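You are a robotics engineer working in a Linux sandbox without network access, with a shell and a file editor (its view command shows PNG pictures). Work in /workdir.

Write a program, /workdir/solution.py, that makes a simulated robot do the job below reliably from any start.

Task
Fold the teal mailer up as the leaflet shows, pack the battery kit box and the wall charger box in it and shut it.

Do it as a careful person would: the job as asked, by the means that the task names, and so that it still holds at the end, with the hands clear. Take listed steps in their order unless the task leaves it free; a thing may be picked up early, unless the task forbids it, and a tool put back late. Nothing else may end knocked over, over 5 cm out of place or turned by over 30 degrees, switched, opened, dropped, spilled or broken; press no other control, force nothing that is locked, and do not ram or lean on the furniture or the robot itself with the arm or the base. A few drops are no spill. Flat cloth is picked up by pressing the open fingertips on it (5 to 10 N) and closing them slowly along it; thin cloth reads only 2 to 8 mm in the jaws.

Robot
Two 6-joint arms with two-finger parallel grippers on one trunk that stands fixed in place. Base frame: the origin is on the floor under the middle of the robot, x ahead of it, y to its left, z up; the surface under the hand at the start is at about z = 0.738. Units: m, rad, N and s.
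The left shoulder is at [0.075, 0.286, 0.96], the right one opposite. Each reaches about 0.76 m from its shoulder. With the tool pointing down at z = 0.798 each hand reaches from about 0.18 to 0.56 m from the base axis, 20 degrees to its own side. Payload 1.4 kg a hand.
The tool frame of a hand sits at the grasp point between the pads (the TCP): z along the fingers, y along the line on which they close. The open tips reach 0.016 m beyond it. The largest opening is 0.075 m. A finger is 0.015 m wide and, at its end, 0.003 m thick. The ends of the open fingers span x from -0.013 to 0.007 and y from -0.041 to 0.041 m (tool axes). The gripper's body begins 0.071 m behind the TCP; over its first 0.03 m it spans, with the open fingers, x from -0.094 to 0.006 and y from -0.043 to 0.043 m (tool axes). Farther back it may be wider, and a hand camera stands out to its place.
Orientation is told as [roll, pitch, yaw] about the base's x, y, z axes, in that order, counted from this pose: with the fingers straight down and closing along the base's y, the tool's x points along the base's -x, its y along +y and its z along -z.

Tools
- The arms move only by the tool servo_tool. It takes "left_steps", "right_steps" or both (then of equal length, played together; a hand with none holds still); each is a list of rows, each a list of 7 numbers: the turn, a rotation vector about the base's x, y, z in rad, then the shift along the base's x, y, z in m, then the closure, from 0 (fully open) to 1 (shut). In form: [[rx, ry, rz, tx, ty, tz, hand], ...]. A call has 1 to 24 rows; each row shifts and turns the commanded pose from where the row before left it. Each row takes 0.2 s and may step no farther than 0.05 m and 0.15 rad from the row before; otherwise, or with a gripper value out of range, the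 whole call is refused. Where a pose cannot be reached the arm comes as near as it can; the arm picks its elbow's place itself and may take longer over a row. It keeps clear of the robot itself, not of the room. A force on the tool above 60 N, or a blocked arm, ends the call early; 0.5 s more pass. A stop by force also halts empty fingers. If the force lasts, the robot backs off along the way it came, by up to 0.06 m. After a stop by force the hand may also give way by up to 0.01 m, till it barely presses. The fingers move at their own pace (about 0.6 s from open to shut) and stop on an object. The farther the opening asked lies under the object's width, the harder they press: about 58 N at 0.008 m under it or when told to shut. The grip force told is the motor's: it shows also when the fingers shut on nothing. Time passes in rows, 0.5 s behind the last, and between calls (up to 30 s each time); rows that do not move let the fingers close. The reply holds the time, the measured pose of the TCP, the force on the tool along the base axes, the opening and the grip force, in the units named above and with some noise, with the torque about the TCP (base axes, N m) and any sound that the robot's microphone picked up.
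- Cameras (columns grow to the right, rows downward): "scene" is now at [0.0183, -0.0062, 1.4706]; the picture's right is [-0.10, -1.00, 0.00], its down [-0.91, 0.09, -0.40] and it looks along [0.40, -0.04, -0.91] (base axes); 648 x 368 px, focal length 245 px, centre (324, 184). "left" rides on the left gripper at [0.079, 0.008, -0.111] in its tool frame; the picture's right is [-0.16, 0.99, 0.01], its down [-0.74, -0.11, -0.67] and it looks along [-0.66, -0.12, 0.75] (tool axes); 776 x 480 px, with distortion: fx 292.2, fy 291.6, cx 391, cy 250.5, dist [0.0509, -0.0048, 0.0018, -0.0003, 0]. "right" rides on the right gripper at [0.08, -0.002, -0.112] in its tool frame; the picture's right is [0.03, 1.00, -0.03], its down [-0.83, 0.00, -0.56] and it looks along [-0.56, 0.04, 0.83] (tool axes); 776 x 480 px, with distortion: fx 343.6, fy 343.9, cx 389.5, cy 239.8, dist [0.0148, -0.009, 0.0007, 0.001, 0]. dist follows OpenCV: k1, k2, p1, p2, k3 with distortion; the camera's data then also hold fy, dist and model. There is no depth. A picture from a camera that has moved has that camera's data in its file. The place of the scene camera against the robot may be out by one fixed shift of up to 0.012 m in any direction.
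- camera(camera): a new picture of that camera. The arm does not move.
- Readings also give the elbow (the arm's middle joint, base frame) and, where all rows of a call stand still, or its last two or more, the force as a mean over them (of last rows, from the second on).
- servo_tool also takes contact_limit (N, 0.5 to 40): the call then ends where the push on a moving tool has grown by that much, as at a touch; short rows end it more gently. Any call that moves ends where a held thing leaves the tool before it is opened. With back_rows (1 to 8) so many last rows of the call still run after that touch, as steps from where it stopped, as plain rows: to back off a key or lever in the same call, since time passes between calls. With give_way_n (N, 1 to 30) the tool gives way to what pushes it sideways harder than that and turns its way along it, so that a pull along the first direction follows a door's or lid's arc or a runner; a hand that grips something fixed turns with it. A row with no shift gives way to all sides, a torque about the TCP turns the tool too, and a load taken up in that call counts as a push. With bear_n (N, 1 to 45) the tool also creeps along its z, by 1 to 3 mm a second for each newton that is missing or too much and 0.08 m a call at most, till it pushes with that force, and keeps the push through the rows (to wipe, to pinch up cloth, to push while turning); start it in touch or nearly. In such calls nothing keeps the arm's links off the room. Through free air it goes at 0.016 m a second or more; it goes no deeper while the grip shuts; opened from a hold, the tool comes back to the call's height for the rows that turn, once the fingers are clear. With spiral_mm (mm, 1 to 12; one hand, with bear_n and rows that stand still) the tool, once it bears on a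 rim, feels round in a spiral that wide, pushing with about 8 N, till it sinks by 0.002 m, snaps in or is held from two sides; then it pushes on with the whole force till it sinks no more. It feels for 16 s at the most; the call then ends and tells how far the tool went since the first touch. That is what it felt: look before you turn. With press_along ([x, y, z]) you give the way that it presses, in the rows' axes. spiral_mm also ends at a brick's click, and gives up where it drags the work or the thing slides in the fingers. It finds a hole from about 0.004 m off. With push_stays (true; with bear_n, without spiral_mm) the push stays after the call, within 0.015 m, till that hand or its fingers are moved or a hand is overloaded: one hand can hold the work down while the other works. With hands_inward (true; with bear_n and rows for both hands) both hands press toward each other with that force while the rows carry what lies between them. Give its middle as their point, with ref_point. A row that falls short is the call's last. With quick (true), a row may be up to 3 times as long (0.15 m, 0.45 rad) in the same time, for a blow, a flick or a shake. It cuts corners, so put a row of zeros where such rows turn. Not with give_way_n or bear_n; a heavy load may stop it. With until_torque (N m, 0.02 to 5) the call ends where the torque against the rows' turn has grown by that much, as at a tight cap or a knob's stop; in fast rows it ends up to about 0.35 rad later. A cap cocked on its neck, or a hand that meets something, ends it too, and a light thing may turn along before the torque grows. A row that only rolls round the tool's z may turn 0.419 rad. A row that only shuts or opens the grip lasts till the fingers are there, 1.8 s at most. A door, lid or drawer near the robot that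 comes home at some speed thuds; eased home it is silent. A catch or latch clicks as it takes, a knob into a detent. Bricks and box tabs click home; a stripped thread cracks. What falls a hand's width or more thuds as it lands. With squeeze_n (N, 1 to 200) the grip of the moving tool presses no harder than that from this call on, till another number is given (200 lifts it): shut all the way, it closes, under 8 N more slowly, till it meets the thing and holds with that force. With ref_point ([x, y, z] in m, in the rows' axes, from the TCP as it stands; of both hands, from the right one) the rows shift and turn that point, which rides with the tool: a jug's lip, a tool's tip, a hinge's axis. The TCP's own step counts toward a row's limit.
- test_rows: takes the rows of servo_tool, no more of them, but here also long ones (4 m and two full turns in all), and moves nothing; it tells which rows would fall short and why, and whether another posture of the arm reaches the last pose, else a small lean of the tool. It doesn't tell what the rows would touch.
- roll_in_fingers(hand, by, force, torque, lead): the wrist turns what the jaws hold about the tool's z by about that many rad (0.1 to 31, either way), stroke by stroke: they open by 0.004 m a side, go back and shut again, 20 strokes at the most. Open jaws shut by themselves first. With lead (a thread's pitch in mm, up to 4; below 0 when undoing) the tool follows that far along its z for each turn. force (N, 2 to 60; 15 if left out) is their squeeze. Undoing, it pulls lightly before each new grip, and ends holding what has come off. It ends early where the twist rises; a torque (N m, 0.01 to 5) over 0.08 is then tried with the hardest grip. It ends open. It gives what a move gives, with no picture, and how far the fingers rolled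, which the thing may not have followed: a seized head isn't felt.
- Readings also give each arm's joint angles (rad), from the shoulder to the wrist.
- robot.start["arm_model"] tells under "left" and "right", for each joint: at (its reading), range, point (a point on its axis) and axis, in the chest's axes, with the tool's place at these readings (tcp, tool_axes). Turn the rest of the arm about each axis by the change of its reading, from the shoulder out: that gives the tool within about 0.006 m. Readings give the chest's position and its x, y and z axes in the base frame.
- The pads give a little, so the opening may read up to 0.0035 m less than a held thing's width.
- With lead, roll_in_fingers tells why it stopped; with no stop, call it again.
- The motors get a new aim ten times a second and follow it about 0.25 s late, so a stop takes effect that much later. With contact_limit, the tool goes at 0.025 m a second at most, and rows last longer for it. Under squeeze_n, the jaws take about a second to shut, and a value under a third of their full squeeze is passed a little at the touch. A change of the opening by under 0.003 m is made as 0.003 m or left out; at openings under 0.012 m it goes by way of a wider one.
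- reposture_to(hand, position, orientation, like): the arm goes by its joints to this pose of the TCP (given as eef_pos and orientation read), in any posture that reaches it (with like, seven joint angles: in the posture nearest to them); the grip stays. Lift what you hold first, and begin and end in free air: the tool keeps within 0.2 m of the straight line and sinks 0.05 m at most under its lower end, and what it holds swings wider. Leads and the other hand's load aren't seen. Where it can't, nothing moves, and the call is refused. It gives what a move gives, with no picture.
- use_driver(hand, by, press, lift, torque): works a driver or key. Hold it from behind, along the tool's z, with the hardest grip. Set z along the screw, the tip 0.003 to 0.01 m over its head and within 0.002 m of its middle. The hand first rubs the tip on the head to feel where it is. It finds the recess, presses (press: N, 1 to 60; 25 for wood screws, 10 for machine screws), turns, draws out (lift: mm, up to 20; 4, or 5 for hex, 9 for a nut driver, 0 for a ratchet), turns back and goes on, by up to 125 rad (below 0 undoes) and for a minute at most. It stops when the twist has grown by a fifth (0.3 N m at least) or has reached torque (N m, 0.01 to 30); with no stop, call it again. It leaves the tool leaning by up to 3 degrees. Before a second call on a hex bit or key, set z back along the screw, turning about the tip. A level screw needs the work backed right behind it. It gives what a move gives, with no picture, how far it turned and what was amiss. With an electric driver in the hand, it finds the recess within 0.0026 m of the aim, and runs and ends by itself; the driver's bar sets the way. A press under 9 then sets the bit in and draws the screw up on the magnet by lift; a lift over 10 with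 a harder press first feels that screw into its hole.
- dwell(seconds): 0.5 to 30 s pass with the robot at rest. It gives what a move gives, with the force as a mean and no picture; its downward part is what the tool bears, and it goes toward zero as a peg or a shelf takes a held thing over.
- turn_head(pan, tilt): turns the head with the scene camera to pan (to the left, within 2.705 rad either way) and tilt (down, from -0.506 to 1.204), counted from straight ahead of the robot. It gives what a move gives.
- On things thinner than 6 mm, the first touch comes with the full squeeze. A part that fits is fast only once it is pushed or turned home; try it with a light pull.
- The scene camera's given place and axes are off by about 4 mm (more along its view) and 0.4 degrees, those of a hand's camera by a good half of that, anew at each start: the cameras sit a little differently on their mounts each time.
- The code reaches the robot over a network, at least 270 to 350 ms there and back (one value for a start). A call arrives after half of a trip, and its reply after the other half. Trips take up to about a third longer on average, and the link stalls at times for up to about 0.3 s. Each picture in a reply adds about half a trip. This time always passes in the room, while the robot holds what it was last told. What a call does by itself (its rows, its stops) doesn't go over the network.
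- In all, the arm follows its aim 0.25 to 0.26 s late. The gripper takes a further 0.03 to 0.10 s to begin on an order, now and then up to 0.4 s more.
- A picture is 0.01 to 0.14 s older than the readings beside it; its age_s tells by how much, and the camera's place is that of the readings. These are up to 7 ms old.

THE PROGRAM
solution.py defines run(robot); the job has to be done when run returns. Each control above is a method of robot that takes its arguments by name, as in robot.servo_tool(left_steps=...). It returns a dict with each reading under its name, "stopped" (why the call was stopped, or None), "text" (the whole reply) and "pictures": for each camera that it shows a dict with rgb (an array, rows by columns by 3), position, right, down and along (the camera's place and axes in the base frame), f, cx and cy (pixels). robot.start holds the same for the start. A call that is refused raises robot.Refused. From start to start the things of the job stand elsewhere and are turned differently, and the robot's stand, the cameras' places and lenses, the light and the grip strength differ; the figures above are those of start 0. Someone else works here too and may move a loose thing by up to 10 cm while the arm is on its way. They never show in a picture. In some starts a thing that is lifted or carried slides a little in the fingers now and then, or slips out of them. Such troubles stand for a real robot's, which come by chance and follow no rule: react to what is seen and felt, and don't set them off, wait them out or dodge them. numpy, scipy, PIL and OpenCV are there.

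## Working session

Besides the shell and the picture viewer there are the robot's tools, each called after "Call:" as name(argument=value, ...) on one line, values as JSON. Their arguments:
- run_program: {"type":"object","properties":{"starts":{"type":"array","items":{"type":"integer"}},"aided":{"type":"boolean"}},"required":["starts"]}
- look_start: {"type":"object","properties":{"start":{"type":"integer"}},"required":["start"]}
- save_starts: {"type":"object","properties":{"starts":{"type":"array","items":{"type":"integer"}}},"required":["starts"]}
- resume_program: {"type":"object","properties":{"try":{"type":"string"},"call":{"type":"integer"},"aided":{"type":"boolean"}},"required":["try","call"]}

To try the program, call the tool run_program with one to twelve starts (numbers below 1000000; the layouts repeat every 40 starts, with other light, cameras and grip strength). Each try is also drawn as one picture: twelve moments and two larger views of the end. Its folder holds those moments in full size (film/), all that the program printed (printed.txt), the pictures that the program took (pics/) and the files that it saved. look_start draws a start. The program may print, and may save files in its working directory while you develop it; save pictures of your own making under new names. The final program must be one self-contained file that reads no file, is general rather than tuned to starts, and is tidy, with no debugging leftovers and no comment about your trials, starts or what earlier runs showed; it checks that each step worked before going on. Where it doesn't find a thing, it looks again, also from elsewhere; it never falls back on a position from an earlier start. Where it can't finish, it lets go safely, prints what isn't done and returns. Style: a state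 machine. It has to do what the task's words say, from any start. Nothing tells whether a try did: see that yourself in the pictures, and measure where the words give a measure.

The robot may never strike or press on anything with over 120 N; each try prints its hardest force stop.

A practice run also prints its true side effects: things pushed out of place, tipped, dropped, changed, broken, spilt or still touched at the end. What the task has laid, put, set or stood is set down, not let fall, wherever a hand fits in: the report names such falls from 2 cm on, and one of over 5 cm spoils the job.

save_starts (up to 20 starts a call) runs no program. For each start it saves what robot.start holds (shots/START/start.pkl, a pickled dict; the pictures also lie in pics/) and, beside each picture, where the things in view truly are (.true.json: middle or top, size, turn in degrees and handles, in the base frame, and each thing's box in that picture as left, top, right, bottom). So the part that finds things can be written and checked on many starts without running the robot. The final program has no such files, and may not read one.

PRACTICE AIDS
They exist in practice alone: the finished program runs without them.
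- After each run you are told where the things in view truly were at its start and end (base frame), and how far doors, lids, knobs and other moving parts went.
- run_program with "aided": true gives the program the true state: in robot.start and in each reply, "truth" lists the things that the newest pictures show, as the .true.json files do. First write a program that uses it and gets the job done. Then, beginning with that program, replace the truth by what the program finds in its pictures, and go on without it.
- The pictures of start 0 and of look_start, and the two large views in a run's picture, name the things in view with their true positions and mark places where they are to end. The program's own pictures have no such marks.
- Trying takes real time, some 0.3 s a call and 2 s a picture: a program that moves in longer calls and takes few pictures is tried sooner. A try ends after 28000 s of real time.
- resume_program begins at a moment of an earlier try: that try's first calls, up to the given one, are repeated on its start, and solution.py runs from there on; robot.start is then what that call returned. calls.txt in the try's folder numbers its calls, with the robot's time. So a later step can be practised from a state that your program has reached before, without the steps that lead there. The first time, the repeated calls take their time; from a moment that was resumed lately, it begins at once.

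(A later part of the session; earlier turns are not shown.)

```bash
cd /workdir && ls && wc -l src/*.py && cat mk.sh && cat src/m_job.py
```

```text
__pycache__
crop.py
dry.py
ed.py
exp
lg.sh
lib.py
mk.sh
mont.py
old
pics
reach.py
resume.txt
runs
shots
sm.sh
solution.py
src
src_bak_093
st.sh
start0
summ.py
tmp
top.py
tune.py
    95 src/a_math.py
   272 src/b_arm.py
    76 src/c_vision.py
   163 src/d_blank.py
   262 src/e_rig.py
   150 src/f_track.py
    73 src/f_ucarton.py
    61 src/f_vtable.py
   181 src/g_plan.py
   496 src/h_folds.py
   134 src/i_room.py
   634 src/m_job.py
   109 src/z_dev.py
  2706 total
cat src/[a-y]_*.py src/z_dev.py $1 > solution.py; [ -n "$2" ] && echo "FROM=('$2',$3)" >> solution.py; python3 -m py_compile solution.py


# ---------------------------------------------------------------- looking and handling

TABLE_ABOUT = 0.738


class Cramped(Trouble):
    """There is no room for a motion."""


class Moved(Trouble):
    """A thing no longer lies where it was seen."""


def hidden_creases(m):
    """The creases that can hardly be seen under a side wall that is rolled over, or that the latched sides hold fast."""
    fast = ["front", "back", "left outer", "right outer"] if all(map(m.latched, HANDS)) else []
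    return fast + [name for side in HANDS if m.angles[side + " outer"] > 30 for name in side_parts(side)[1 if m.rolled(side) else 3:]]


def doubts(m, changed=()):
    """How far the mailer may be off from what is known of it."""
    fast = [name for side in HANDS if m.latched(side) for name in (side + " outer", "front", "back")]
    creases = [0.5 if name in hidden_creases(m) else 12 if name in changed else 1.5 if name in fast else 6 if m.angles[name] > 6 else 2
               for name in NAMES[1:]]
    return spread(0.008, 0.05, creases, tilt=0.1 if 3 < m.angles["back"] < 35 else 0.002)


def track_mailer(views, states):
    """Fit the mailer to pictures after a step that was to lead it through these states, and may have stopped short."""
    changed = [name for name in NAMES[1:] if np.ptp([state.angles[name] for state in states]) > 4]

    def best(guesses, *others):
        return max([*others, *(Sighting(views, guess, doubts(guess, changed)) for guess in guesses)], key=lambda s: s.score)

    def differ(a, b):
        return np.abs(a.stack - b.stack)[:, :3, :3].max() > 0.25 or np.abs(a.place - b.place)[:3, 3].max() > 0.015

    guesses = []
    for state in states[::-1]:
        rocked = [state.lying(), state.lying(state.angles["back"])] if 3 < state.angles["back"] < 70 else [state]
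        guesses += [guess for guess in rocked if all(differ(guess, other) for other in guesses)]
    seen = best(guesses)
    for share, turn in ((0.5, 45), (0.35, 180)):
        if seen.share() < share:
            seen = best([search_mailer(views[-1], guess, turn) for guess in {states[0], states[-1]}], seen)
    for crease in NAMES[1:]:
        shares = [seen.share(name, unseen=crease not in changed) for name in NAMES if crease in (name, PANELS[name].parent)]
        if min(shares) < 0.4 and crease not in hidden_creases(seen.mailer):
            angle = seen.best_angle(crease)
            if abs(angle - seen.mailer.angles[crease]) > 7:
                seen = best([seen.mailer.bent({crease: angle})], seen)
    return best([seen.mailer])


def pairs(m, motion, hold, hands=HANDS):
    return [{hand: partial(motion, m.lying()), OTHER[hand]: partial(hold, m)} for hand in hands]


def parts(paths, first, last):
    return {path.hand: path.stops[first:last] for path in paths}


class Worker:
    """Keeps track of the mailer and the boxes, and carries motions out."""

    def __init__(self, robot):
        self.rig = Rig(robot)
        self.arms = self.rig.arms
        self.planner = Planner(self.arms)
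        self.things = self.planner.things
        self.mailer = None
        self.table = None
        self.calibrated_at = None
        self.handling = None
        self.holder = None
        self.passed = []
        self.clicked = set()
        self.filled = False

    @property
    def cartons(self):
        return [self.things[name] for name in CARTONS if name in self.things]

    def best_fit(self, choices, tries):
        """Paths for the choice of motions that fits the room best, and their lack of room."""
        fits = []
        for scatter in (0, 0.5, 0.7, 0.7)[:tries]:
            for motions in choices:
                fits.append(self.planner.fit(motions, scatter))
            paths, lack, _ = min(fits, key=lambda fit: fit[2])
            if lack < 0.004:
                break
        return paths, lack

    def plan(self, *choices, limit=0.016, tries=4):
        paths, lack = self.best_fit(choices, tries)
        if lack > limit:
            raise Cramped("there is no room for a motion")
        return paths

    def travel(self, goals, openings=None):
        """Bring the arms to these joint angles and openings, one after the other."""
        openings = dict.fromkeys(HANDS, 0.0) | (openings or {})

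        def go(hand, q):
            arm = self.arms[hand]
            if np.allclose(q, arm.goal_q, atol=1e-3) and arm.opening == openings[hand]:
                return True
            room = self.planner.lacks(self.planner.bodies(hand, arm.goal_q, openings[hand]), self.mailer).max() < 0.002
            for opening in dict.fromkeys([openings[hand]] * int(room) + [arm.opening]):
                route = self.planner.route(hand, q, opening, self.mailer)
                if route:
                    self.rig.open_to(hand, opening)
                    if not opening and not arm.cargo and arm.width > 0.0012:
                        raise Trouble("the fingers have caught something")
                    self.rig.swing({hand: route})
                    self.rig.open_to(hand, openings[hand])
                    return True
            return False

        waiting = [hand for hand, q in goals.items() if not go(hand, q)]
        if waiting and (waiting[1:] or len(goals) == 1) and not np.any(self.arms[OTHER[waiting[0]]].push):
            go(OTHER[waiting[0]], self.arms[OTHER[waiting[0]]].rest)
        if not all(go(hand, goals[hand]) for hand in waiting):
            raise Trouble("an arm finds no free way")

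    def approach(self, paths):
        self.travel({path.hand: path.joints[0] for path in paths}, {path.hand: path.stops[0].opening for path in paths})

    def follow(self, path, first=1, last=None, holder=None):
        """Go along a part of a path; the holding hand braces against the push."""
        stops = path.stops[first:last]
        cuts = [0] + [k + 1 for k, stop in enumerate(stops[:-1]) if stop.exact or stop.then] + [len(stops)]
        for a, b in zip(cuts, cuts[1:]):
            moves, end = {path.hand: stops[a:b]}, stops[b - 1]
            if holder:
                held = holder.stops[-1]
                moves[holder.hand] = [replace(held, force=held.force - np.multiply(stop.force, [0.5, 0.5, 0]))
                                      for stop in stops[a:b]]
            self.passed += [stop.mailer for stop in stops[a:b]]
            self.rig.move(moves)
            if end.then:
                getattr(self.rig, end.then)(path.hand, end)
            elif end.exact and np.any(end.force):
                self.rig.press_on(path.hand)
            elif end.exact:
                self.rig.arrive(path.hand)

    def hold(self, holder):
        self.approach([holder])
        self.check_stayed()
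        self.follow(holder)
        self.holder = holder.hand

    def let_go(self, holder):
        self.holder = None
        self.rig.move({holder.hand: holder.stops[-2::-1]})

    def withdraw(self):
        """Let go and draw each hand back along its fingers, as far as there is room."""
        holder, self.holder = self.holder, None
        for hand in sorted(HANDS, key=lambda hand: hand == holder):
            self.rig.relax(None if hand == holder else holder)
            arm = self.arms[hand]
            ways = 0.3 * EZ - 0.8 * arm.goal[:3, 2], EZ + 0.1 * EX
            for back, way in product((0.11, 0.08, 0.05, 0.025), ways) if arm.tip[2, 3] < self.planner.table + 0.25 else ():
                stop = Stop(pose(back * way) @ arm.goal, arm.opening)
                q, miss = arm.solve(stop.pose, arm.goal_q)
                bodies = self.planner.bodies(hand, q, arm.opening)
                if max(miss - 0.01, 0.015 - deck_gap(bodies[1]), self.planner.lack_between(bodies, self.planner.bodies(OTHER[hand]))) < 0.005:
                    self.rig.move({hand: [stop]})
                    break

    def find_blank(self):
        """Find the flat blank from the head; the level that it lies on tells how the head's camera sits."""
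        for pan in (0.1, 0.5, -0.3):
            self.rig.call("turn_head", pan=pan, tilt=1.05)
            view = self.rig.look("scene")
            view.cov = np.diag(np.repeat([0.002, 0.007], 3) ** 2)
            seen = Sighting([view], search_mailer(view, Mailer(pose([0.4, 0.1, TABLE_ABOUT]))), spread(0.01, 0.05, 0.1, 0.01))
            seen = Sighting([view], seen.mailer.lying(), spread(0.005, 0.02, 0.1, 0.01))
            if seen.share() > 0.55:
                self.rig.scene_fix = self.rig.scene_fix @ inv(view.pose) @ seen.cameras[0]
                view.pose = seen.cameras[0]
                self.mailer = Mailer(seen.mailer.lying().place)
                self.planner.table = self.mailer.place[2, 3] - HALF_CARD
                return view
        raise Trouble("the flat mailer is not to be seen")

    def calibrate(self):
        """Learn each arm's errors from how the flat blank looks in its camera."""
        for hand, arm in self.arms.items():
            for figures in SURVEY:
                paths, lack, _ = self.planner.fit({hand: partial(survey, self.mailer, *figures)})
                if lack > 0.005:
                    continue
                self.approach(paths)
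                seen = Sighting([self.rig.look(hand)], self.mailer, spread(1e-5, 1e-5, 0.01, 1e-5, 1e-5))
                if seen.counts[0] > 50 and seen.share() > 0.55:
                    arm.calibrate(seen.cameras[0], seen.cov[-6:, -6:])
            self.travel({hand: arm.rest})
            if len(arm.sightings) < 4:
                raise Trouble("a hand's camera does not find the mailer")
        self.calibrated_at = self.mailer.place

    def spot_cartons(self, views, sought=None):
        """Note where the boxes lie; gives the names of those that no view shows.

        Unless a box is sought, it only counts if it is seen clearly and near to where it was."""
        missing = []
        for name in CARTONS:
            known = name != sought and self.things.get(name)
            found = [(misfit, carton) for view in views for misfit, carton in search_carton(view, name, self.mailer, self.planner.table)
                     if not known or (misfit < 0.25 and np.linalg.norm(gap(known.place, carton.place)[0]) < 0.16)]
            if found:
                self.things[name] = min(found, key=lambda pair: pair[0])[1]
            else:
                missing.append(name)
        return missing

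    def seek(self, name):
        """Look for a box with the hands' cameras, first where it was last seen."""
        spots = [self.things[name].place[:2, 3]] if name in self.things else []
        for x, y in spots + [(x, y) for y in (-0.15, -0.4, 0.1, 0.4) for x in (0.35, 0.55)]:
            hand = "right" if y < 0.15 else "left"
            with suppress(Trouble):
                self.approach(self.plan({hand: partial(look_at, self.mailer, np.array([x, y, self.planner.table]), 330, 70)}))
                if name not in self.spot_cartons([self.rig.look("scene"), self.rig.look(hand)], name):
                    self.handling = None
                    return
        raise Trouble(f"the {name} is not to be found")

    def see(self):
        """See how the mailer and the boxes are now."""
        views = [self.rig.look(name) for name in (*HANDS, "scene")]
        seen = track_mailer(views, [*self.passed, self.mailer])
        if seen.share() < 0.35:
            raise Trouble("the mailer does not look as it should")
        m = seen.mailer.lying(seen.mailer.tilt * (seen.mailer.tilt > 2))
        for side in filter(m.rolled, HANDS):
            m = m.bent(dict(zip(side_parts(side), [90] * 5 if side in self.clicked else [88, 50, 105, 90, 90])))
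        self.clicked = set(filter(m.latched, HANDS))
        if len(self.clicked) == 2:
            m = m.bent({"front": 90, "back": 90})
        self.mailer = Mailer(pose((self.planner.table + HALF_CARD - m.hinge[2]) * EZ) @ m.place, m.angles)
        if not self.filled:
            self.spot_cartons(views[::-1])

    def observe(self, expected=None):
        """Step back and look."""
        self.passed.insert(0, self.mailer)
        self.mailer = expected or self.mailer
        self.approach(self.plan({hand: partial(watch, self.mailer) for hand in HANDS}, limit=0.05))
        for hand in HANDS:
            self.rig.fix_aim(hand)
        self.see()
        self.passed = []

    def check_stayed(self):
        """Make sure that nobody has moved the mailer while the arms were on their way."""
        seen = Sighting([self.rig.look("scene")], self.mailer, doubts(self.mailer))
        shift, turn = gap(self.mailer.place, seen.mailer.place)
        if len(seen.fits) > 25 and (seen.share() < 0.35 or np.linalg.norm(shift) > 0.005 or abs(turn[2]) > 0.04):
            raise Moved("the mailer has been moved")

    def begin(self, *choices):
        paths = self.plan(*choices)
        self.approach(paths[::-1])
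        self.check_stayed()
        return paths

    def fold(self, motion, hold, hands=HANDS):
        """One of these hands makes the motion while the other holds the mailer."""
        work, holder = self.plan(*pairs(self.mailer, motion, hold, hands))
        self.hold(holder)
        self.mailer = holder.stops[-1].mailer
        self.approach([work])
        self.rig.clicks, held = 0, sum(stop.held for stop in work.stops)
        try:
            self.follow(work, last=held, holder=holder)
        finally:
            if motion is fold_side:
                self.passed.append(self.mailer.bent(dict(zip(side_parts(work.hand), SPRUNG_SIDE))))
                self.clicked |= {work.hand} if self.rig.clicks else set()
            if motion is tuck_flap:
                self.passed.append(self.mailer.bent(MISSED_TUCK))
        self.let_go(holder)
        if work.stops[held:]:
            self.follow(work, held)
        self.observe(work.stops[-1].mailer)

    def flatten(self):
        """Tip the mailer back onto its base."""
        holder, = self.plan(*({hand: partial(hold_base, self.mailer)} for hand in HANDS))
        self.hold(holder)
        self.let_go(holder)
        self.observe(self.mailer.lying())

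    def slide_mailer(self, spot):
        m = self.mailer.lying()
        move = spot - spot_of(m)
        way = sliding_way(m, self.table, spot_of(m) + move / max(1, abs(move[2]) / (50 * DEG)))
        if m.angles["lid"] > 25 and self.filled:
            holds = [dict.fromkeys(HANDS, hold_rim)]
< truncated lines 348-354 >
... hand, hold in choice.items()} for choice in holds))
        self.passed += way
        self.rig.move(parts(paths, 1, 2))
        self.rig.settle([path.hand for path in paths], 0.002, 2)
        self.rig.move(parts(paths, 2, 4))
        self.rig.slide(parts(paths, 4, -4))
        self.rig.move(parts(paths, -4, None))
        self.observe(way[-1])

    def reach_carton(self, hand, name, motion):
        """Bring the hand over a box and look at it from there; gives the path for where the box truly lies."""
        for _ in range(3):
            guess = self.things[name]
            path, = self.plan({hand: partial(motion, guess)}, tries=1)
            self.approach([path])
            found, misfit = fit_carton(self.rig.look(hand), guess, self.mailer)
            if misfit > 0.3:
                break
            self.things[name] = found = found.facing(guess.heading)
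            if np.linalg.norm((spot_of(found) - spot_of(guess))[:2]) < 0.012 and np.cos(found.heading - guess.heading) > 0.98:
                return self.plan({hand: partial(motion, found)}, tries=1)[0]
        raise Moved(f"the {name} has been moved")

    def fits(self, hand, carton, goal, packing):
        return self.planner.fit({hand: partial(shift_carton, self.mailer, goal, packing, carton)})[1] < 0.006

    def grips(self, hand, carton, packing=False):
        """The box, turned each way that the hand can take it."""
        away = unit(carton.place[:2, 3] - SHOULDER[hand])
        return [end for end in map(carton.facing, (carton.heading, carton.heading + np.pi))
                if end.place[:2, 0] @ away > -0.3 and self.fits(hand, end, end.place, packing)]

    def beside(self, carton):
        return taken(self.mailer, [other for other in self.cartons if other is not carton])

    def carry(self, name, goals_for):
        """Carry a box to the first that suits of a hand's goals; a box that can't be gripped is drawn nearer instead."""
        carton, gripped = self.things[name], False
        distance = {hand: np.linalg.norm(carton.place[:2, 3] - SHOULDER[hand]) for hand in HANDS}
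        for hand in sorted(HANDS, key=lambda hand: distance[hand] + 0.1 * SIDE[hand]):
            if stretch(hand, spot_of(carton)[None])[0] > 0.11:
                continue
            self.travel({OTHER[hand]: self.arms[OTHER[hand]].rest})
            ends = self.grips(hand, carton)
            gripped |= bool(ends)
            for goal in goals_for(hand) if ends else ():
                packing = self.mailer.contains(goal[:3, 3])
                for end in ends:
                    if self.fits(hand, end, goal, packing):
                        self.handling, self.things[name] = name, end
                        self.move_carton(hand, name, partial(shift_carton, self.mailer, goal, packing))
                        return self.seek(name)
        hand = min(HANDS, key=distance.get)
        if gripped and distance[hand] < 0.45:
            raise Cramped(f"the {name} can't be carried to its place")
        self.travel({OTHER[hand]: self.arms[OTHER[hand]].rest})
        self.handling, goal = name, nearer_spot(carton, hand, self.table, self.beside(carton))
        self.follow(self.reach_carton(hand, name, partial(draw_carton, self.mailer, goal)))
        self.things[name] = replace(carton, place=goal)
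        return self.seek(name)

    def move_carton(self, hand, name, motion):
        rig, arm = self.rig, self.arms[hand]
        path = self.reach_carton(hand, name, motion)
        over, _, around, above, there = path.stops
        self.follow(path, last=3)
        rig.open_to(hand, 0, squeeze_n=7)
        carton = self.things[name]
        if abs(arm.width - carton.size[1]) > 0.008:
            raise Trouble(f"the fingers have missed the {name}")
        arm.cargo = replace(self.things.pop(name), place=inv(around.pose) @ carton.place)
        try:
            rig.move({hand: [replace(over, opening=0)]})
            self.travel({hand: path.joints[3]})
            rig.settle([hand])
            self.check_stayed()
        except Trouble:
            if abs(arm.width - carton.size[1]) < 0.008:
                self.travel({hand: path.joints[0]})
                self.set_down(hand, around, over)
            raise
        else:
            self.set_down(hand, there, above)
        finally:
            if arm.cargo:
                self.things[name], arm.cargo = replace(carton, place=pose([*arm.tip[:2, 3], self.table.z])), None

    def set_down(self, hand, there, above):
        rig, arm = self.rig, self.arms[hand]
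        rig.move({hand: [there.shifted(0.012 * EZ, opening=0, exact=False)]})
        rig.settle([hand])
        rig.move({hand: [there.shifted(-0.001 * EZ, opening=0, speed=0.03)]})
        carton, arm.cargo = arm.cargo, None
        self.things[carton.name] = replace(carton, place=there.pose @ carton.place)
        rig.open_to(hand, there.opening, squeeze_n=200)
        rig.move({hand: [above]})


# ---------------------------------------------------------------- the job

class Stuck(Exception):
    """A step has been tried too often."""


class Job(Worker):
    """A state machine. Each state checks its step against what was last seen and names the next state;
    after anything is done to the mailer, the checks begin again from the first."""

    def __init__(self, robot):
        super().__init__(robot)
        self.tries = Counter()
        self.state = "survey"

    def count(self, step, most=6):
        self.tries[step] += 1
        if self.tries[step] > most:
            raise Stuck(f"{step} did not work")

    def attempt(self, motion, hold, side=None):
        self.count(f"{side or ''} {motion.__name__}".strip().replace("_", " "))
        with self.needing_room():
            self.fold(motion, hold, [side] if side else HANDS)
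        return "clear"

    @contextmanager
    def needing_room(self):
        """A step that finds no room gets the mailer moved elsewhere."""
        self.tries["sliding the mailer"] = 0
        try:
            yield
        except Cramped:
            self.shun_spot(10)
            raise

    def shun_spot(self, weight):
        self.table.snags[self.mailer.flat][tuple(spot_of(self.mailer))] += weight

    def choose_spot(self):
        """The best spot for the mailer; while it is flat, the first folds are planned there beforehand."""
        m, snags = self.mailer.lying(), self.table.snags[True]
        while (spot := tuple(best_spot(m, self.table))) not in snags and m.flat and len(snags) < 20:
            boxes, there = {name: self.things.pop(name) for name in CARTONS}, Mailer(m.place).at(*spot)
            lack = max(self.best_fit(choices, 1)[1] for choices in (pairs(there, lift_front, hold_back_middle),
                                                                    pairs(there.tipped(8), raise_front, hold_back)))
            snags[spot] = np.clip((lack - 0.005) / 0.002, 0, 4) ** 2
            self.things.update(boxes)
        return np.array(spot)

    def packing_goals(self, carton, side, hand):
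        """The box's place in the mailer or, if the hand can't take it at the slant for that, places where it can."""
        if self.grips(hand, carton, True):
            return [self.mailer.place @ pose([0.002, side * (0.06 - carton.size[1] / 2), HALF_CARD])]
        spots = parking_spots(carton, hand, self.table, taken(self.mailer, []) - 0.08, self.beside(carton))
        return (spot for spot in spots if self.grips(hand, replace(carton, place=spot), True))

    def survey(self):
        self.count("finding the things")
        self.rig.swing({hand: [arm.rest] for hand, arm in self.arms.items()})
        view = self.find_blank()
        missing = self.spot_cartons([view])
        self.calibrate()
        for name in missing:
            self.seek(name)
        self.table = self.things["surroundings"] = Table(view, self.mailer, self.cartons)
        return "clear"

    def clear(self):
        """Put the boxes out of the way of the folding."""
        if all(map(self.mailer.latched, HANDS)):
            return "finish" if self.mailer.closed else "place"
        zone = working_zone(self.mailer, self.table, self.choose_spot())
        for carton in sorted(self.cartons, key=lambda carton: carton.place[0, 3]):
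            spots = partial(parking_spots, carton, table=self.table, zone=zone, others=self.beside(carton))
            now, best = crowding(carton, [spot_of(carton), spot_of(replace(carton, place=spots("right")[0]))], zone)
            step = f"moving the {carton.name} aside"
            if now > best + (0.04 if self.tries[step] else 0.005) and self.tries[step] < 6:
                self.count(step)
                self.carry(carton.name, spots)
                return "clear"
        return "place"

    def place(self):
        """Slide the mailer to where both hands can work on it."""
        m = self.mailer.lying()
        spot = self.choose_spot()
        now, best = awkwardness(m, self.table, np.array([spot_of(m), spot]))
        slides, off = self.tries["sliding the mailer"], np.linalg.norm((spot - spot_of(m)) * [1, 0.6, 0.15])
        if now > best + 2 + slides ** 2 and off > 0.008 + 0.003 * slides and self.mailer.tilt < 10 and slides < 5:
            self.count("sliding the mailer")
            self.slide_mailer(spot)
            return "clear"
        if max(m.angles.values()) < 4 and np.linalg.norm(gap(self.calibrated_at, m.place)[0]) > 0.08:
            self.travel({hand: arm.rest for hand, arm in self.arms.items()})
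            self.mailer = Mailer(m.place)
            self.calibrate()
        return "walls"

    def walls(self):
        angles = self.mailer.angles
        if angles["back"] < 3 and angles["front"] < 25:
            self.shun_spot(3 * (self.tries["lift front"] > 0))
            return self.attempt(lift_front, hold_back_middle)
        if self.mailer.flat:
            self.attempt(raise_front, hold_back)
            # A lid that has not come up was caught under the leaflet's edge.
            self.table.margin += 0.012 * (self.mailer.angles["back"] < 12 and self.mailer.angles["front"] > 25)
            return "clear"
        if self.mailer.tilt > 4:
            self.count("laying the base flat")
            self.flatten()
            return "clear"
        if angles["back"] < 35:
            return self.attempt(raise_back, hold_base)
        for wall, motion, hold in (("back", crease_back, hold_side), ("front", crease_front, hold_base_rear)):
            if angles[wall] < 86 - 4 * self.tries["crease " + wall] and max(angles[f"{side} {wall} ear"] for side in HANDS) < 45:
                return self.attempt(motion, hold)
        return "ears"

    def ears(self):
        for side in HANDS:
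            for ear, motion in ((" back ear", crease_back_ear), (" front ear", twist_front_ear)):
                if self.mailer.angles[side + ear] < 66 and self.mailer.angles[side + " outer"] < 20:
                    return self.attempt(motion, hold_side, side)
        return "sides"

    def sides(self):
        m = self.mailer
        tries = {side: self.tries[side + " fold side"] for side in HANDS if not m.latched(side)}
        if len(tries) == 1 and m.angles["lid"] > 3 + 2 * sum(self.tries[side + " lean lid"] for side in HANDS):
            return self.attempt(lean_lid, hold_wall, *tries)
        for side in tries:
            outer, top, inner = (m.angles[name] for name in side_parts(side)[:3])
            edge = m.point(side + " inner", 0, SIDE[side] * 250)[2] - m.place[2, 3]
            if edge < 0.015 + 0.003 * (tries[side] - self.tries[side + " lift side"] // 2) and outer < 30:
                return self.attempt(lift_side, hold_inside, side)
            if outer < 32 and top + inner > 60:
                return self.attempt(pull_side, hold_inside, side)
        for side in tries:
            for wall, motion in (("front", stand_front), ("back", stand_back)):
                if len(tries) == 2 and m.angles[wall] < 80 and self.tries["stand " + wall] <= tries[side]:
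                    return self.attempt(motion, hold_inside)
            return self.attempt(fold_side, hold_inside, side)
        return "pack"

    def pack(self):
        m = self.mailer
        near, far = sorted(self.cartons, key=lambda carton: np.linalg.norm(gap(carton.place, m.place)[0]))
        for carton, other in ((near, far), (far, near)):
            if not m.contains(carton.points(FLANKS)):
                self.count(f"packing the {carton.name}", 8)
                mine, others = (apply(inv(m.place), box.place[:3, 3])[1] for box in (carton, other))
                side = np.sign(mine * (not m.contains(other.place[:3, 3])) - others)
                with self.needing_room():
                    self.carry(carton.name, partial(self.packing_goals, carton, side))
                return "clear"
        self.filled = True
        for carton in self.cartons:
            del self.things[carton.name]
        return "flaps"

    def flaps(self):
        angles = self.mailer.angles
        if angles["lid"] < 25:
            for side in HANDS:
                if angles[side + " wing"] < 38:
                    return self.attempt(twist_wing, hold_wall, side)
            if angles["flap"] < 36:
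                return self.attempt(twist_flap, hold_wall)
        return "shut"

    def shut(self):
        m = self.mailer
        if m.angles["lid"] < 28:
            self.count("leading the wings in")
            paths = self.begin({hand: partial(lead_wings, m) for hand in HANDS})
            self.passed += [stop.mailer for stop in paths[0].stops]
            self.rig.move(parts(paths, 1, 2))
            self.rig.settle(HANDS)
            self.rig.move(parts(paths, 2, None))
            self.observe(paths[0].stops[-1].mailer.bent({"lid": 45}))
            return "clear"
        return self.attempt(lift_lid if m.angles["lid"] > 58 and m.angles["flap"] < 80 else tuck_flap, hold_rim)

    def recover(self):
        """Let go, step back and look again."""
        self.count("recovering", 24)
        self.withdraw()
        if not self.table:
            return "survey"
        with suppress(Trouble):
            self.see()
        self.observe()
        if self.handling:
            self.seek(self.handling)
        return "clear"

    def finish(self):
        self.travel({hand: arm.rest for hand, arm in self.arms.items()})
        return "done"

    def give_up(self):
        with suppress(Trouble):
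            self.withdraw()
            if self.mailer:
                self.finish()
        return "done"

    def step(self):
        try:
            self.state = getattr(self, self.state)()
        except Stuck as why:
            print(f"Not done: {why}, so the mailer is not folded, packed and shut.")
            self.state = "give_up"
        except Trouble as why:
            print(f"In state {self.state}: {why}")
            self.state = "recover"


def run(robot):
    job = Job(robot)
    while job.state != "done":
        job.step()
```

```bash
cd /workdir && sed -n 1,260p src/h_folds.py
```

```text
# ---------------------------------------------------------------- motions of one hand
# Each is told for the right hand, in the mailer's axes, in mm, degrees and N, and is mirrored for the left.

SPRING_BACK = (10, 55, 95, 138, 180), (0, 20, 46, 75, 105)
SPRUNG_SIDE = 50, 40, 67
MISSED_TUCK = {"lid": 76, "flap": 42}


def kept(angle):
    """The angle that a fresh crease springs back to."""
    return np.interp(angle, *SPRING_BACK)


def bend_for(angle):
    return np.interp(angle, *SPRING_BACK[::-1])


def tips_at(m, hand, point, heading, tilt, roll, offset=0.0):
    mirror = -SIDE[hand]
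    return pose(point, m.level @ attitude(mirror * heading, tilt, mirror * roll)) @ pose([0, mirror * offset * MM, 0])


def against(m, panel, face, tips, opening=0.0, also=(), finger=0):
    """The pose shifted along a panel's normal until the fingers just touch its inner (1) or outer (-1) face."""
    balls = fingers(opening)
    balls = carry(tips, balls[balls[:, 1] * finger >= 0])
    beyond, height = (a[[NAMES.index(name) for name in (panel, *also)]] for a in m.locate(balls[:, :3]))
    depth = (balls[:, 3] + HALF_CARD - face * height - 3 * beyond).max()
    return pose(m.vector(panel, 0, 0, face * depth)) @ tips


def astride(m, hand, first, second, tilt, **changes):
    """A stop with each fingertip on the outside of a panel; first and second give the panel and the spot on it."""
    a, b = (m.point(panel, x, SIDE[hand] * y, -1.5) for panel, x, y in (first, second))
    x, y, z = m.level.T @ (a - b) * [1, -SIDE[hand], 1] / MM
    opening = np.sqrt(x * x + y * y + z * z)
    tips = tips_at(m, hand, (a + b) / 2, np.arctan2(-x, y) / DEG, tilt, np.arcsin(z / opening) / DEG)
    for panel, finger in ((first[0], -SIDE[hand]), (second[0], SIDE[hand])) * 2:
        tips = against(m, panel, -1, tips, opening, finger=finger)
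    return replace(Stop(tips, opening, mailer=m, touch=(first[0], second[0]), speed=0.05), **changes)


def look_at(m, target, distance, heading, pick, hand):
    """Point the hand's camera at a point, so that it shows beyond the fingertips. The heading is the robot's."""
    turn = attitude(-SIDE[hand] * pick(heading, 30), pick(20, 15))
    eye = target - pick(distance, 80) * MM * (turn @ rotv(-pick(20, 5) * DEG * EY) @ EZ)
    return [Stop(pose(eye, turn) @ pose([-0.08, 0, 0.127]), mailer=m)]


def watch(m, pick, hand):
    return look_at(m, m.point("base", 30, 0, 40), 400, 80, pick, hand)


SURVEY = ((0.39, 0.06, 0.19, 40, 0), (0.32, 0.21, 0.10, 55, 15), (0.51, 0.21, 0.11, 100, -10), (0.49, 0.06, 0.13, 10, 20),
          (0.41, -0.04, 0.10, 95, -20), (0.32, -0.01, 0.10, 45, 0), (0.38, 0.10, 0.09, -20, 0), (0.38, 0.35, 0.15, 80, 0))


def survey(m, x, y, z, heading, roll, pick, hand):
    """One of the poses, spread over the working space, from which the hand's camera sees much of the flat blank."""
    point = x, np.clip(m.place[1, 3], -0.15, 0.15) + SIDE[hand] * pick(y, 0.04), m.place[2, 3] + z
    return [Stop(pose(point, attitude(-SIDE[hand] * pick(heading, 20), pick(8, 35), -SIDE[hand] * pick(roll, 15))), mailer=m)]


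def hold_down(m, hand, panel, x, y, turn, opening=0.0, force=18.0):
    """Press a panel onto the table; a base that is tipped up is led down."""
    def stop(now):
        tips = tips_at(m, hand, now.point(panel, x, SIDE[hand] * y), *turn)
        return Stop(against(now, panel, 1, tips, opening), opening, mailer=now, touch=(panel, "table"), speed=0.05)

    tilts = [m.tilt] if panel == "back" else np.linspace(0, m.tilt, int(1.8 + m.tilt / 15))[::-1]
    down = [stop(m.lying(tilt)) for tilt in tilts]
    return [down[0].shifted(0.035 * EZ), *down, replace(down[-1], force=-force * EZ)]


def hold_back(m, pick, hand, aside=(60, 40)):
    return hold_down(m.tipped(m.angles["back"]), hand, "back", pick(106, 8), pick(*aside),
                     (pick(90, 40), pick(-15, 35), pick(5, 25)), force=28)


def hold_back_middle(m, pick, hand):
    return hold_back(m, pick, hand, (35, 55))


def hold_base(m, pick, hand):
    return hold_down(m, hand, "base", pick(5, 20), pick(0, 60), (pick(60, 60), pick(25, 20), pick(-20, 25)))


def hold_base_rear(m, pick, hand):
    return hold_down(m, hand, "base", pick(32, 15), pick(78, 20), (pick(75, 50), pick(36, 12), pick(-10, 20)), force=28)


def hold_inside(m, pick, hand):
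    return hold_down(m, hand, "base", pick(-12, 25), pick(35, 30), (pick(45, 60), pick(26, 20), pick(12, 30)))


def hold_side(m, pick, hand):
    return hold_down(m, hand, hand + " inner", pick(0, 15), pick(200, 10), (pick(85, 30), pick(35, 12), 0), WIDE, 28)


def hold_corner(diagonal, m, pick, hand):
    """Set the fingertips on the table in the corner between an ear and a side wall; two opposite corners cage the blank."""
    heading, tilt = pick(30, 110), pick(5, 22)

    def stop(room, height=0.0, **changes):
        point = m.point("base", diagonal * SIDE[hand] * (67 + room), SIDE[hand] * (166 + room), height - 1.5 + 0.1 * abs(tilt))
        return Stop(tips_at(m, hand, point, heading, tilt, 0), mailer=m, touch=(*side_parts(hand), "table"), speed=0.05, **changes)

    return [stop(15, 40), stop(15, 12, exact=True), stop(15, force=-2 * EZ), stop(5, force=-2.5 * EZ)]


def hold_front(m, pick, hand):
    """Pinch the front wall from above. As the pads set it more upright, the base slides back under them."""
    y, tilt, upright = SIDE[hand] * pick(45, 20), pick(15, 30), pick(max(m.angles["front"], 62), 24)

    def stop(angle, opening, **changes):
        now = m.bent({"front": angle})
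        now = Mailer(pose((m.point("front", -128, y) - now.point("front", -128, y)) * [1, 1, 0]) @ m.place, now.angles)
        tips = tips_at(m, hand, now.point("front", -128, y), 90, tilt, upright - 90) @ pose(0.009 * EZ)
        return Stop(tips, opening, mailer=now, touch=("front",), speed=0.06, **changes)

    around = stop(m.angles["front"], 50)
    return [around.shifted(0.05 * EZ), around.shifted(0.025 * EZ), around, stop(upright, 0, pause=2)]


def drag(hold, way, pick, hand):
    """Slide the mailer through a list of its poses."""
    *down, held = hold(way[0], pick, hand)
    held.force = np.multiply(held.force, not held.clasp)
    moves = [now.place @ inv(way[0].place) for now in way]
    spots = [apply(move, held.pose[:3, 3]) for move in moves]
    pulls = [held.force - 0.6 * held.force[2] * unit(b - a) for a, b in zip(spots, spots[1:])]

    def moved(stop, move, **changes):
        return replace(stop, pose=move @ stop.pose, mailer=Mailer(move @ stop.mailer.place, stop.mailer.angles), pause=0, **changes)

    return [*down, held, *(moved(held, move, force=pull) for move, pull in zip(moves[1:], pulls)),
            *(moved(stop, moves[-1]) for stop in (held, *down[::-1]))]


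def lift_edge(bend, panel, edge, hinge, heading, finger, resistance, goal, pick, hand):
    """Press one pad against the edge of a lying panel and lift it by friction, so that its crease keeps an angle.

    Only the very end of the pad gets hold, and only if it stands nearly upright and its lower corner leads."""
    m, tilt, hard = bend(0), pick(12, 12), 3 * resistance
    axle = m.point("base", *hinge, -1)
    span = m.point(panel, *edge, -1) - axle
    radius, out = np.linalg.norm(span), unit(span)

    def stop(angle, inward=0.0, upward=0.0, opening=59.0, speed=0.05, **changes):
        ray, lift = (np.cos(a * DEG) * out + np.sin(a * DEG) * EZ for a in (angle, angle + 90))
        tips = tips_at(m, hand, axle + radius * ray + 0.1 * tilt * MM * EZ, heading, tilt, 5 * finger, 29.5 * finger)
        return Stop(tips, opening, upward * lift - inward * ray, bend(angle), (panel, "base", "table"), speed=speed, **changes)

    down, rest = stop(0, opening=WIDE), kept(goal - 4)
    return [down.shifted(0.03 * EZ), down.shifted(0.01 * EZ, exact=True), down.shifted(0.001 * EZ), stop(0, 0, -2),
            stop(0, hard, -3, pause=1), stop(0.2 / radius, hard, 1, speed=0.02),
            stop(0.7 / radius, hard, 0.6 * resistance, speed=0.03, then="check_hold"),
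            *(stop(angle, hard, resistance) for angle in np.linspace(1.3 / radius, goal, 3)),
            stop((goal + rest) / 2, 0.4 * hard, 0.4 * resistance), stop(rest), stop(rest).shifted(0.012 * out), stop(rest).shifted(0.02 * out + 0.03 * EZ)]


def lift_front(m, pick, hand):
    y = SIDE[hand] * pick(40, 45)
    return lift_edge(m.tipped, "front", (-135.5, y), (66.4, y), pick(111, 4), -1, 2, 35, pick, hand)


def raise_front(m, pick, hand):
    """Swing the base up about the back wall's crease; then pinch the front wall and keep it upright while the base comes down."""
    y, swing, tilt, rolls = SIDE[hand] * pick(55, 28), pick(74, 8), pick(15, 25), (pick(-20, 16), pick(-15, 25))
    start = m.angles["back"]

    def stop(now, lean, opening=0.0, aside=0.0, **changes):
        tips = tips_at(m, hand, now.point("front", -135.5, y), 90, tilt, lean, aside) @ pose(0.016 * EZ)
        tips[2, 3] = max(tips[2, 3], m.hinge[2] + 0.005)
        return Stop(tips, opening, mailer=now, touch=("front", "table"), speed=0.06, **changes)

    def pushed(angle, lift=0.0):
        now = m.tipped(angle).bent({"front": m.angles["front"] + 3.5 * lift})
        force = now.vector("base", lift / np.tan((angle + 15) * DEG), 0, lift)
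        return stop(now, np.interp(angle, [25, 70], rolls), 46, -24, force=force)

    def pinched(back, front, tipped=None, **changes):
        now = m.bent({"back": back, "front": front}).lying(back if tipped is None else tipped)
        return stop(now, now.tilt + front - 90, held=tipped is None, **changes)

    before, back = pushed(start).shifted(-0.012 * m.level[:, 0]), kept(swing)
    sprung = stop(m.bent({"back": back, "front": kept(95)}).lying(), -12, 44, held=False)
    return [before.shifted(0.035 * EZ), replace(before, then="steady"), pushed(start),
            *(pushed(angle, np.interp(angle, [start, bend_for(start)], [0.7, 1.9])) for angle in np.linspace(start + 4, swing, 6)),
            pushed(64, 1.4), pinched(62, 5, pause=2, then="check_pinch"), pinched(50, 35), pinched(back + 5, 55),
            pinched(back, 75, 17), pinched(back, 95, 0, force=-2 * EZ), sprung, sprung.shifted(0.07 * EZ)]


def push_over(m, crease, panel, knots, goal, moment, hand, leave, flex={}, rest=None):
    """Lead a panel round a crease to the goal with shut fingers, and let it spring back.

    Each knot gives an angle, the spot on the panel and the hand's turn there. The hand comes and goes by the
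    shift leave, in the panel's axes. Other creases flex meanwhile by the angles given."""
    start = m.angles[crease]
    rest = rest or max(start, kept(goal))
    angles, *columns = np.array(knots, float).T

    def stop(angle, load=0.0):
        now = m.bent({crease: angle} | {name: m.angles[name] + by(angle) * load for name, by in flex.items()})
        x, y, *turn = (np.interp(angle, angles, column) for column in columns)
        y *= SIDE[hand]
        tips = against(now, panel, -1, tips_at(m, hand, now.point(panel, x, y), *turn),
                       also=[name for name in flex if PANELS[name].parent == panel])
        lever = (np.r_[x, y, 0] * MM - PANELS[crease].crease) @ PANELS[crease].out
        return Stop(tips, 0, now.vector(panel, 0, 0, load * moment / lever), now, (panel, *flex))

    def off(at):
        near = at.shifted(at.mailer.vector(panel, 0, 0, -0.008))
        return [near, near.shifted(at.mailer.vector(panel, leave[0], SIDE[hand] * leave[1], 0) * MM, touch=())]

    there = [stop(angle, np.interp(angle, [start, bend_for(start) + 1, bend_for(start) + 12], [0, 0.4, 1]))
             for angle in (*np.linspace(start, goal - 8, 4 + int((goal - start) / 30)), goal)]
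    there[-1].exact = True
    back = [stop(angle) for angle in np.linspace(goal, rest - 8, 4)[1:]]
    away = off(back[-1])
    away[-1].mailer = m.bent({crease: rest})
    return off(there[0])[::-1] + there + back + away


def crease_front(m, pick, hand, goal=151):
    y, heading, tilt = pick(-35, 12), pick(90, 30), pick(20, 20)
    knots = (45, -120, y, heading, tilt, pick(-23, 20)), (150, -114, y, heading, tilt, pick(-20, 15))
    return push_over(m, "front", "front", knots, goal, 0.28, hand, (-35, 0))


def stand_front(m, pick, hand):
    spot = -118, pick(-20, 30), pick(90, 30), pick(20, 20), pick(-22, 20)
    return push_over(m, "front", "front", [(0, *spot)], 95, 0.08, hand, (-35, 0), rest=87)


def raise_back(m, pick, hand):
    knots = ((20, pick(203, 20), pick(134, 5), pick(3, 30), pick(22, 25), pick(62, 12)),
             (80, pick(182, 10), pick(116, 12), pick(10, 30), pick(8, 25), pick(68, 15)))
    return push_over(m, "back", hand + " wing", knots, 100, 0.35, hand, (0, 60),
                     {"lid": lambda a: 6, hand + " wing": lambda a: 6})


def crease_back(m, pick, hand, goal=150):
    """Push on the wing at first, where there is room, and in the end on the wall itself, so that the lid stays straight."""
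    first = pick(186, 6), pick(120, 6)
    knots = ((44, *first, pick(12, 30), pick(18, 25), pick(66, 12)), (85, *first, pick(18, 30), pick(12, 25), pick(62, 20)),
             (128, pick(132, 2), pick(82, 4), pick(15, 40), pick(0, 25), pick(40, 25)))
    return push_over(m, "back", "lid", knots, goal, 0.36, hand, (0, 60),
                     {"lid": lambda a: 4, hand + " wing": lambda a: 2, hand + " back ear": lambda a: 0})


def stand_back(m, pick, hand):
    spot = pick(195, 25), pick(125, 12), pick(12, 30), pick(10, 25), pick(62, 20)
    return push_over(m, "back", hand + " wing", [(0, *spot)], 93, 0.1, hand, (0, 60),
                     {"lid": lambda a: 2, hand + " wing": lambda a: 2}, 87)


def twist_front_ear(m, pick, hand, goal=158):
```

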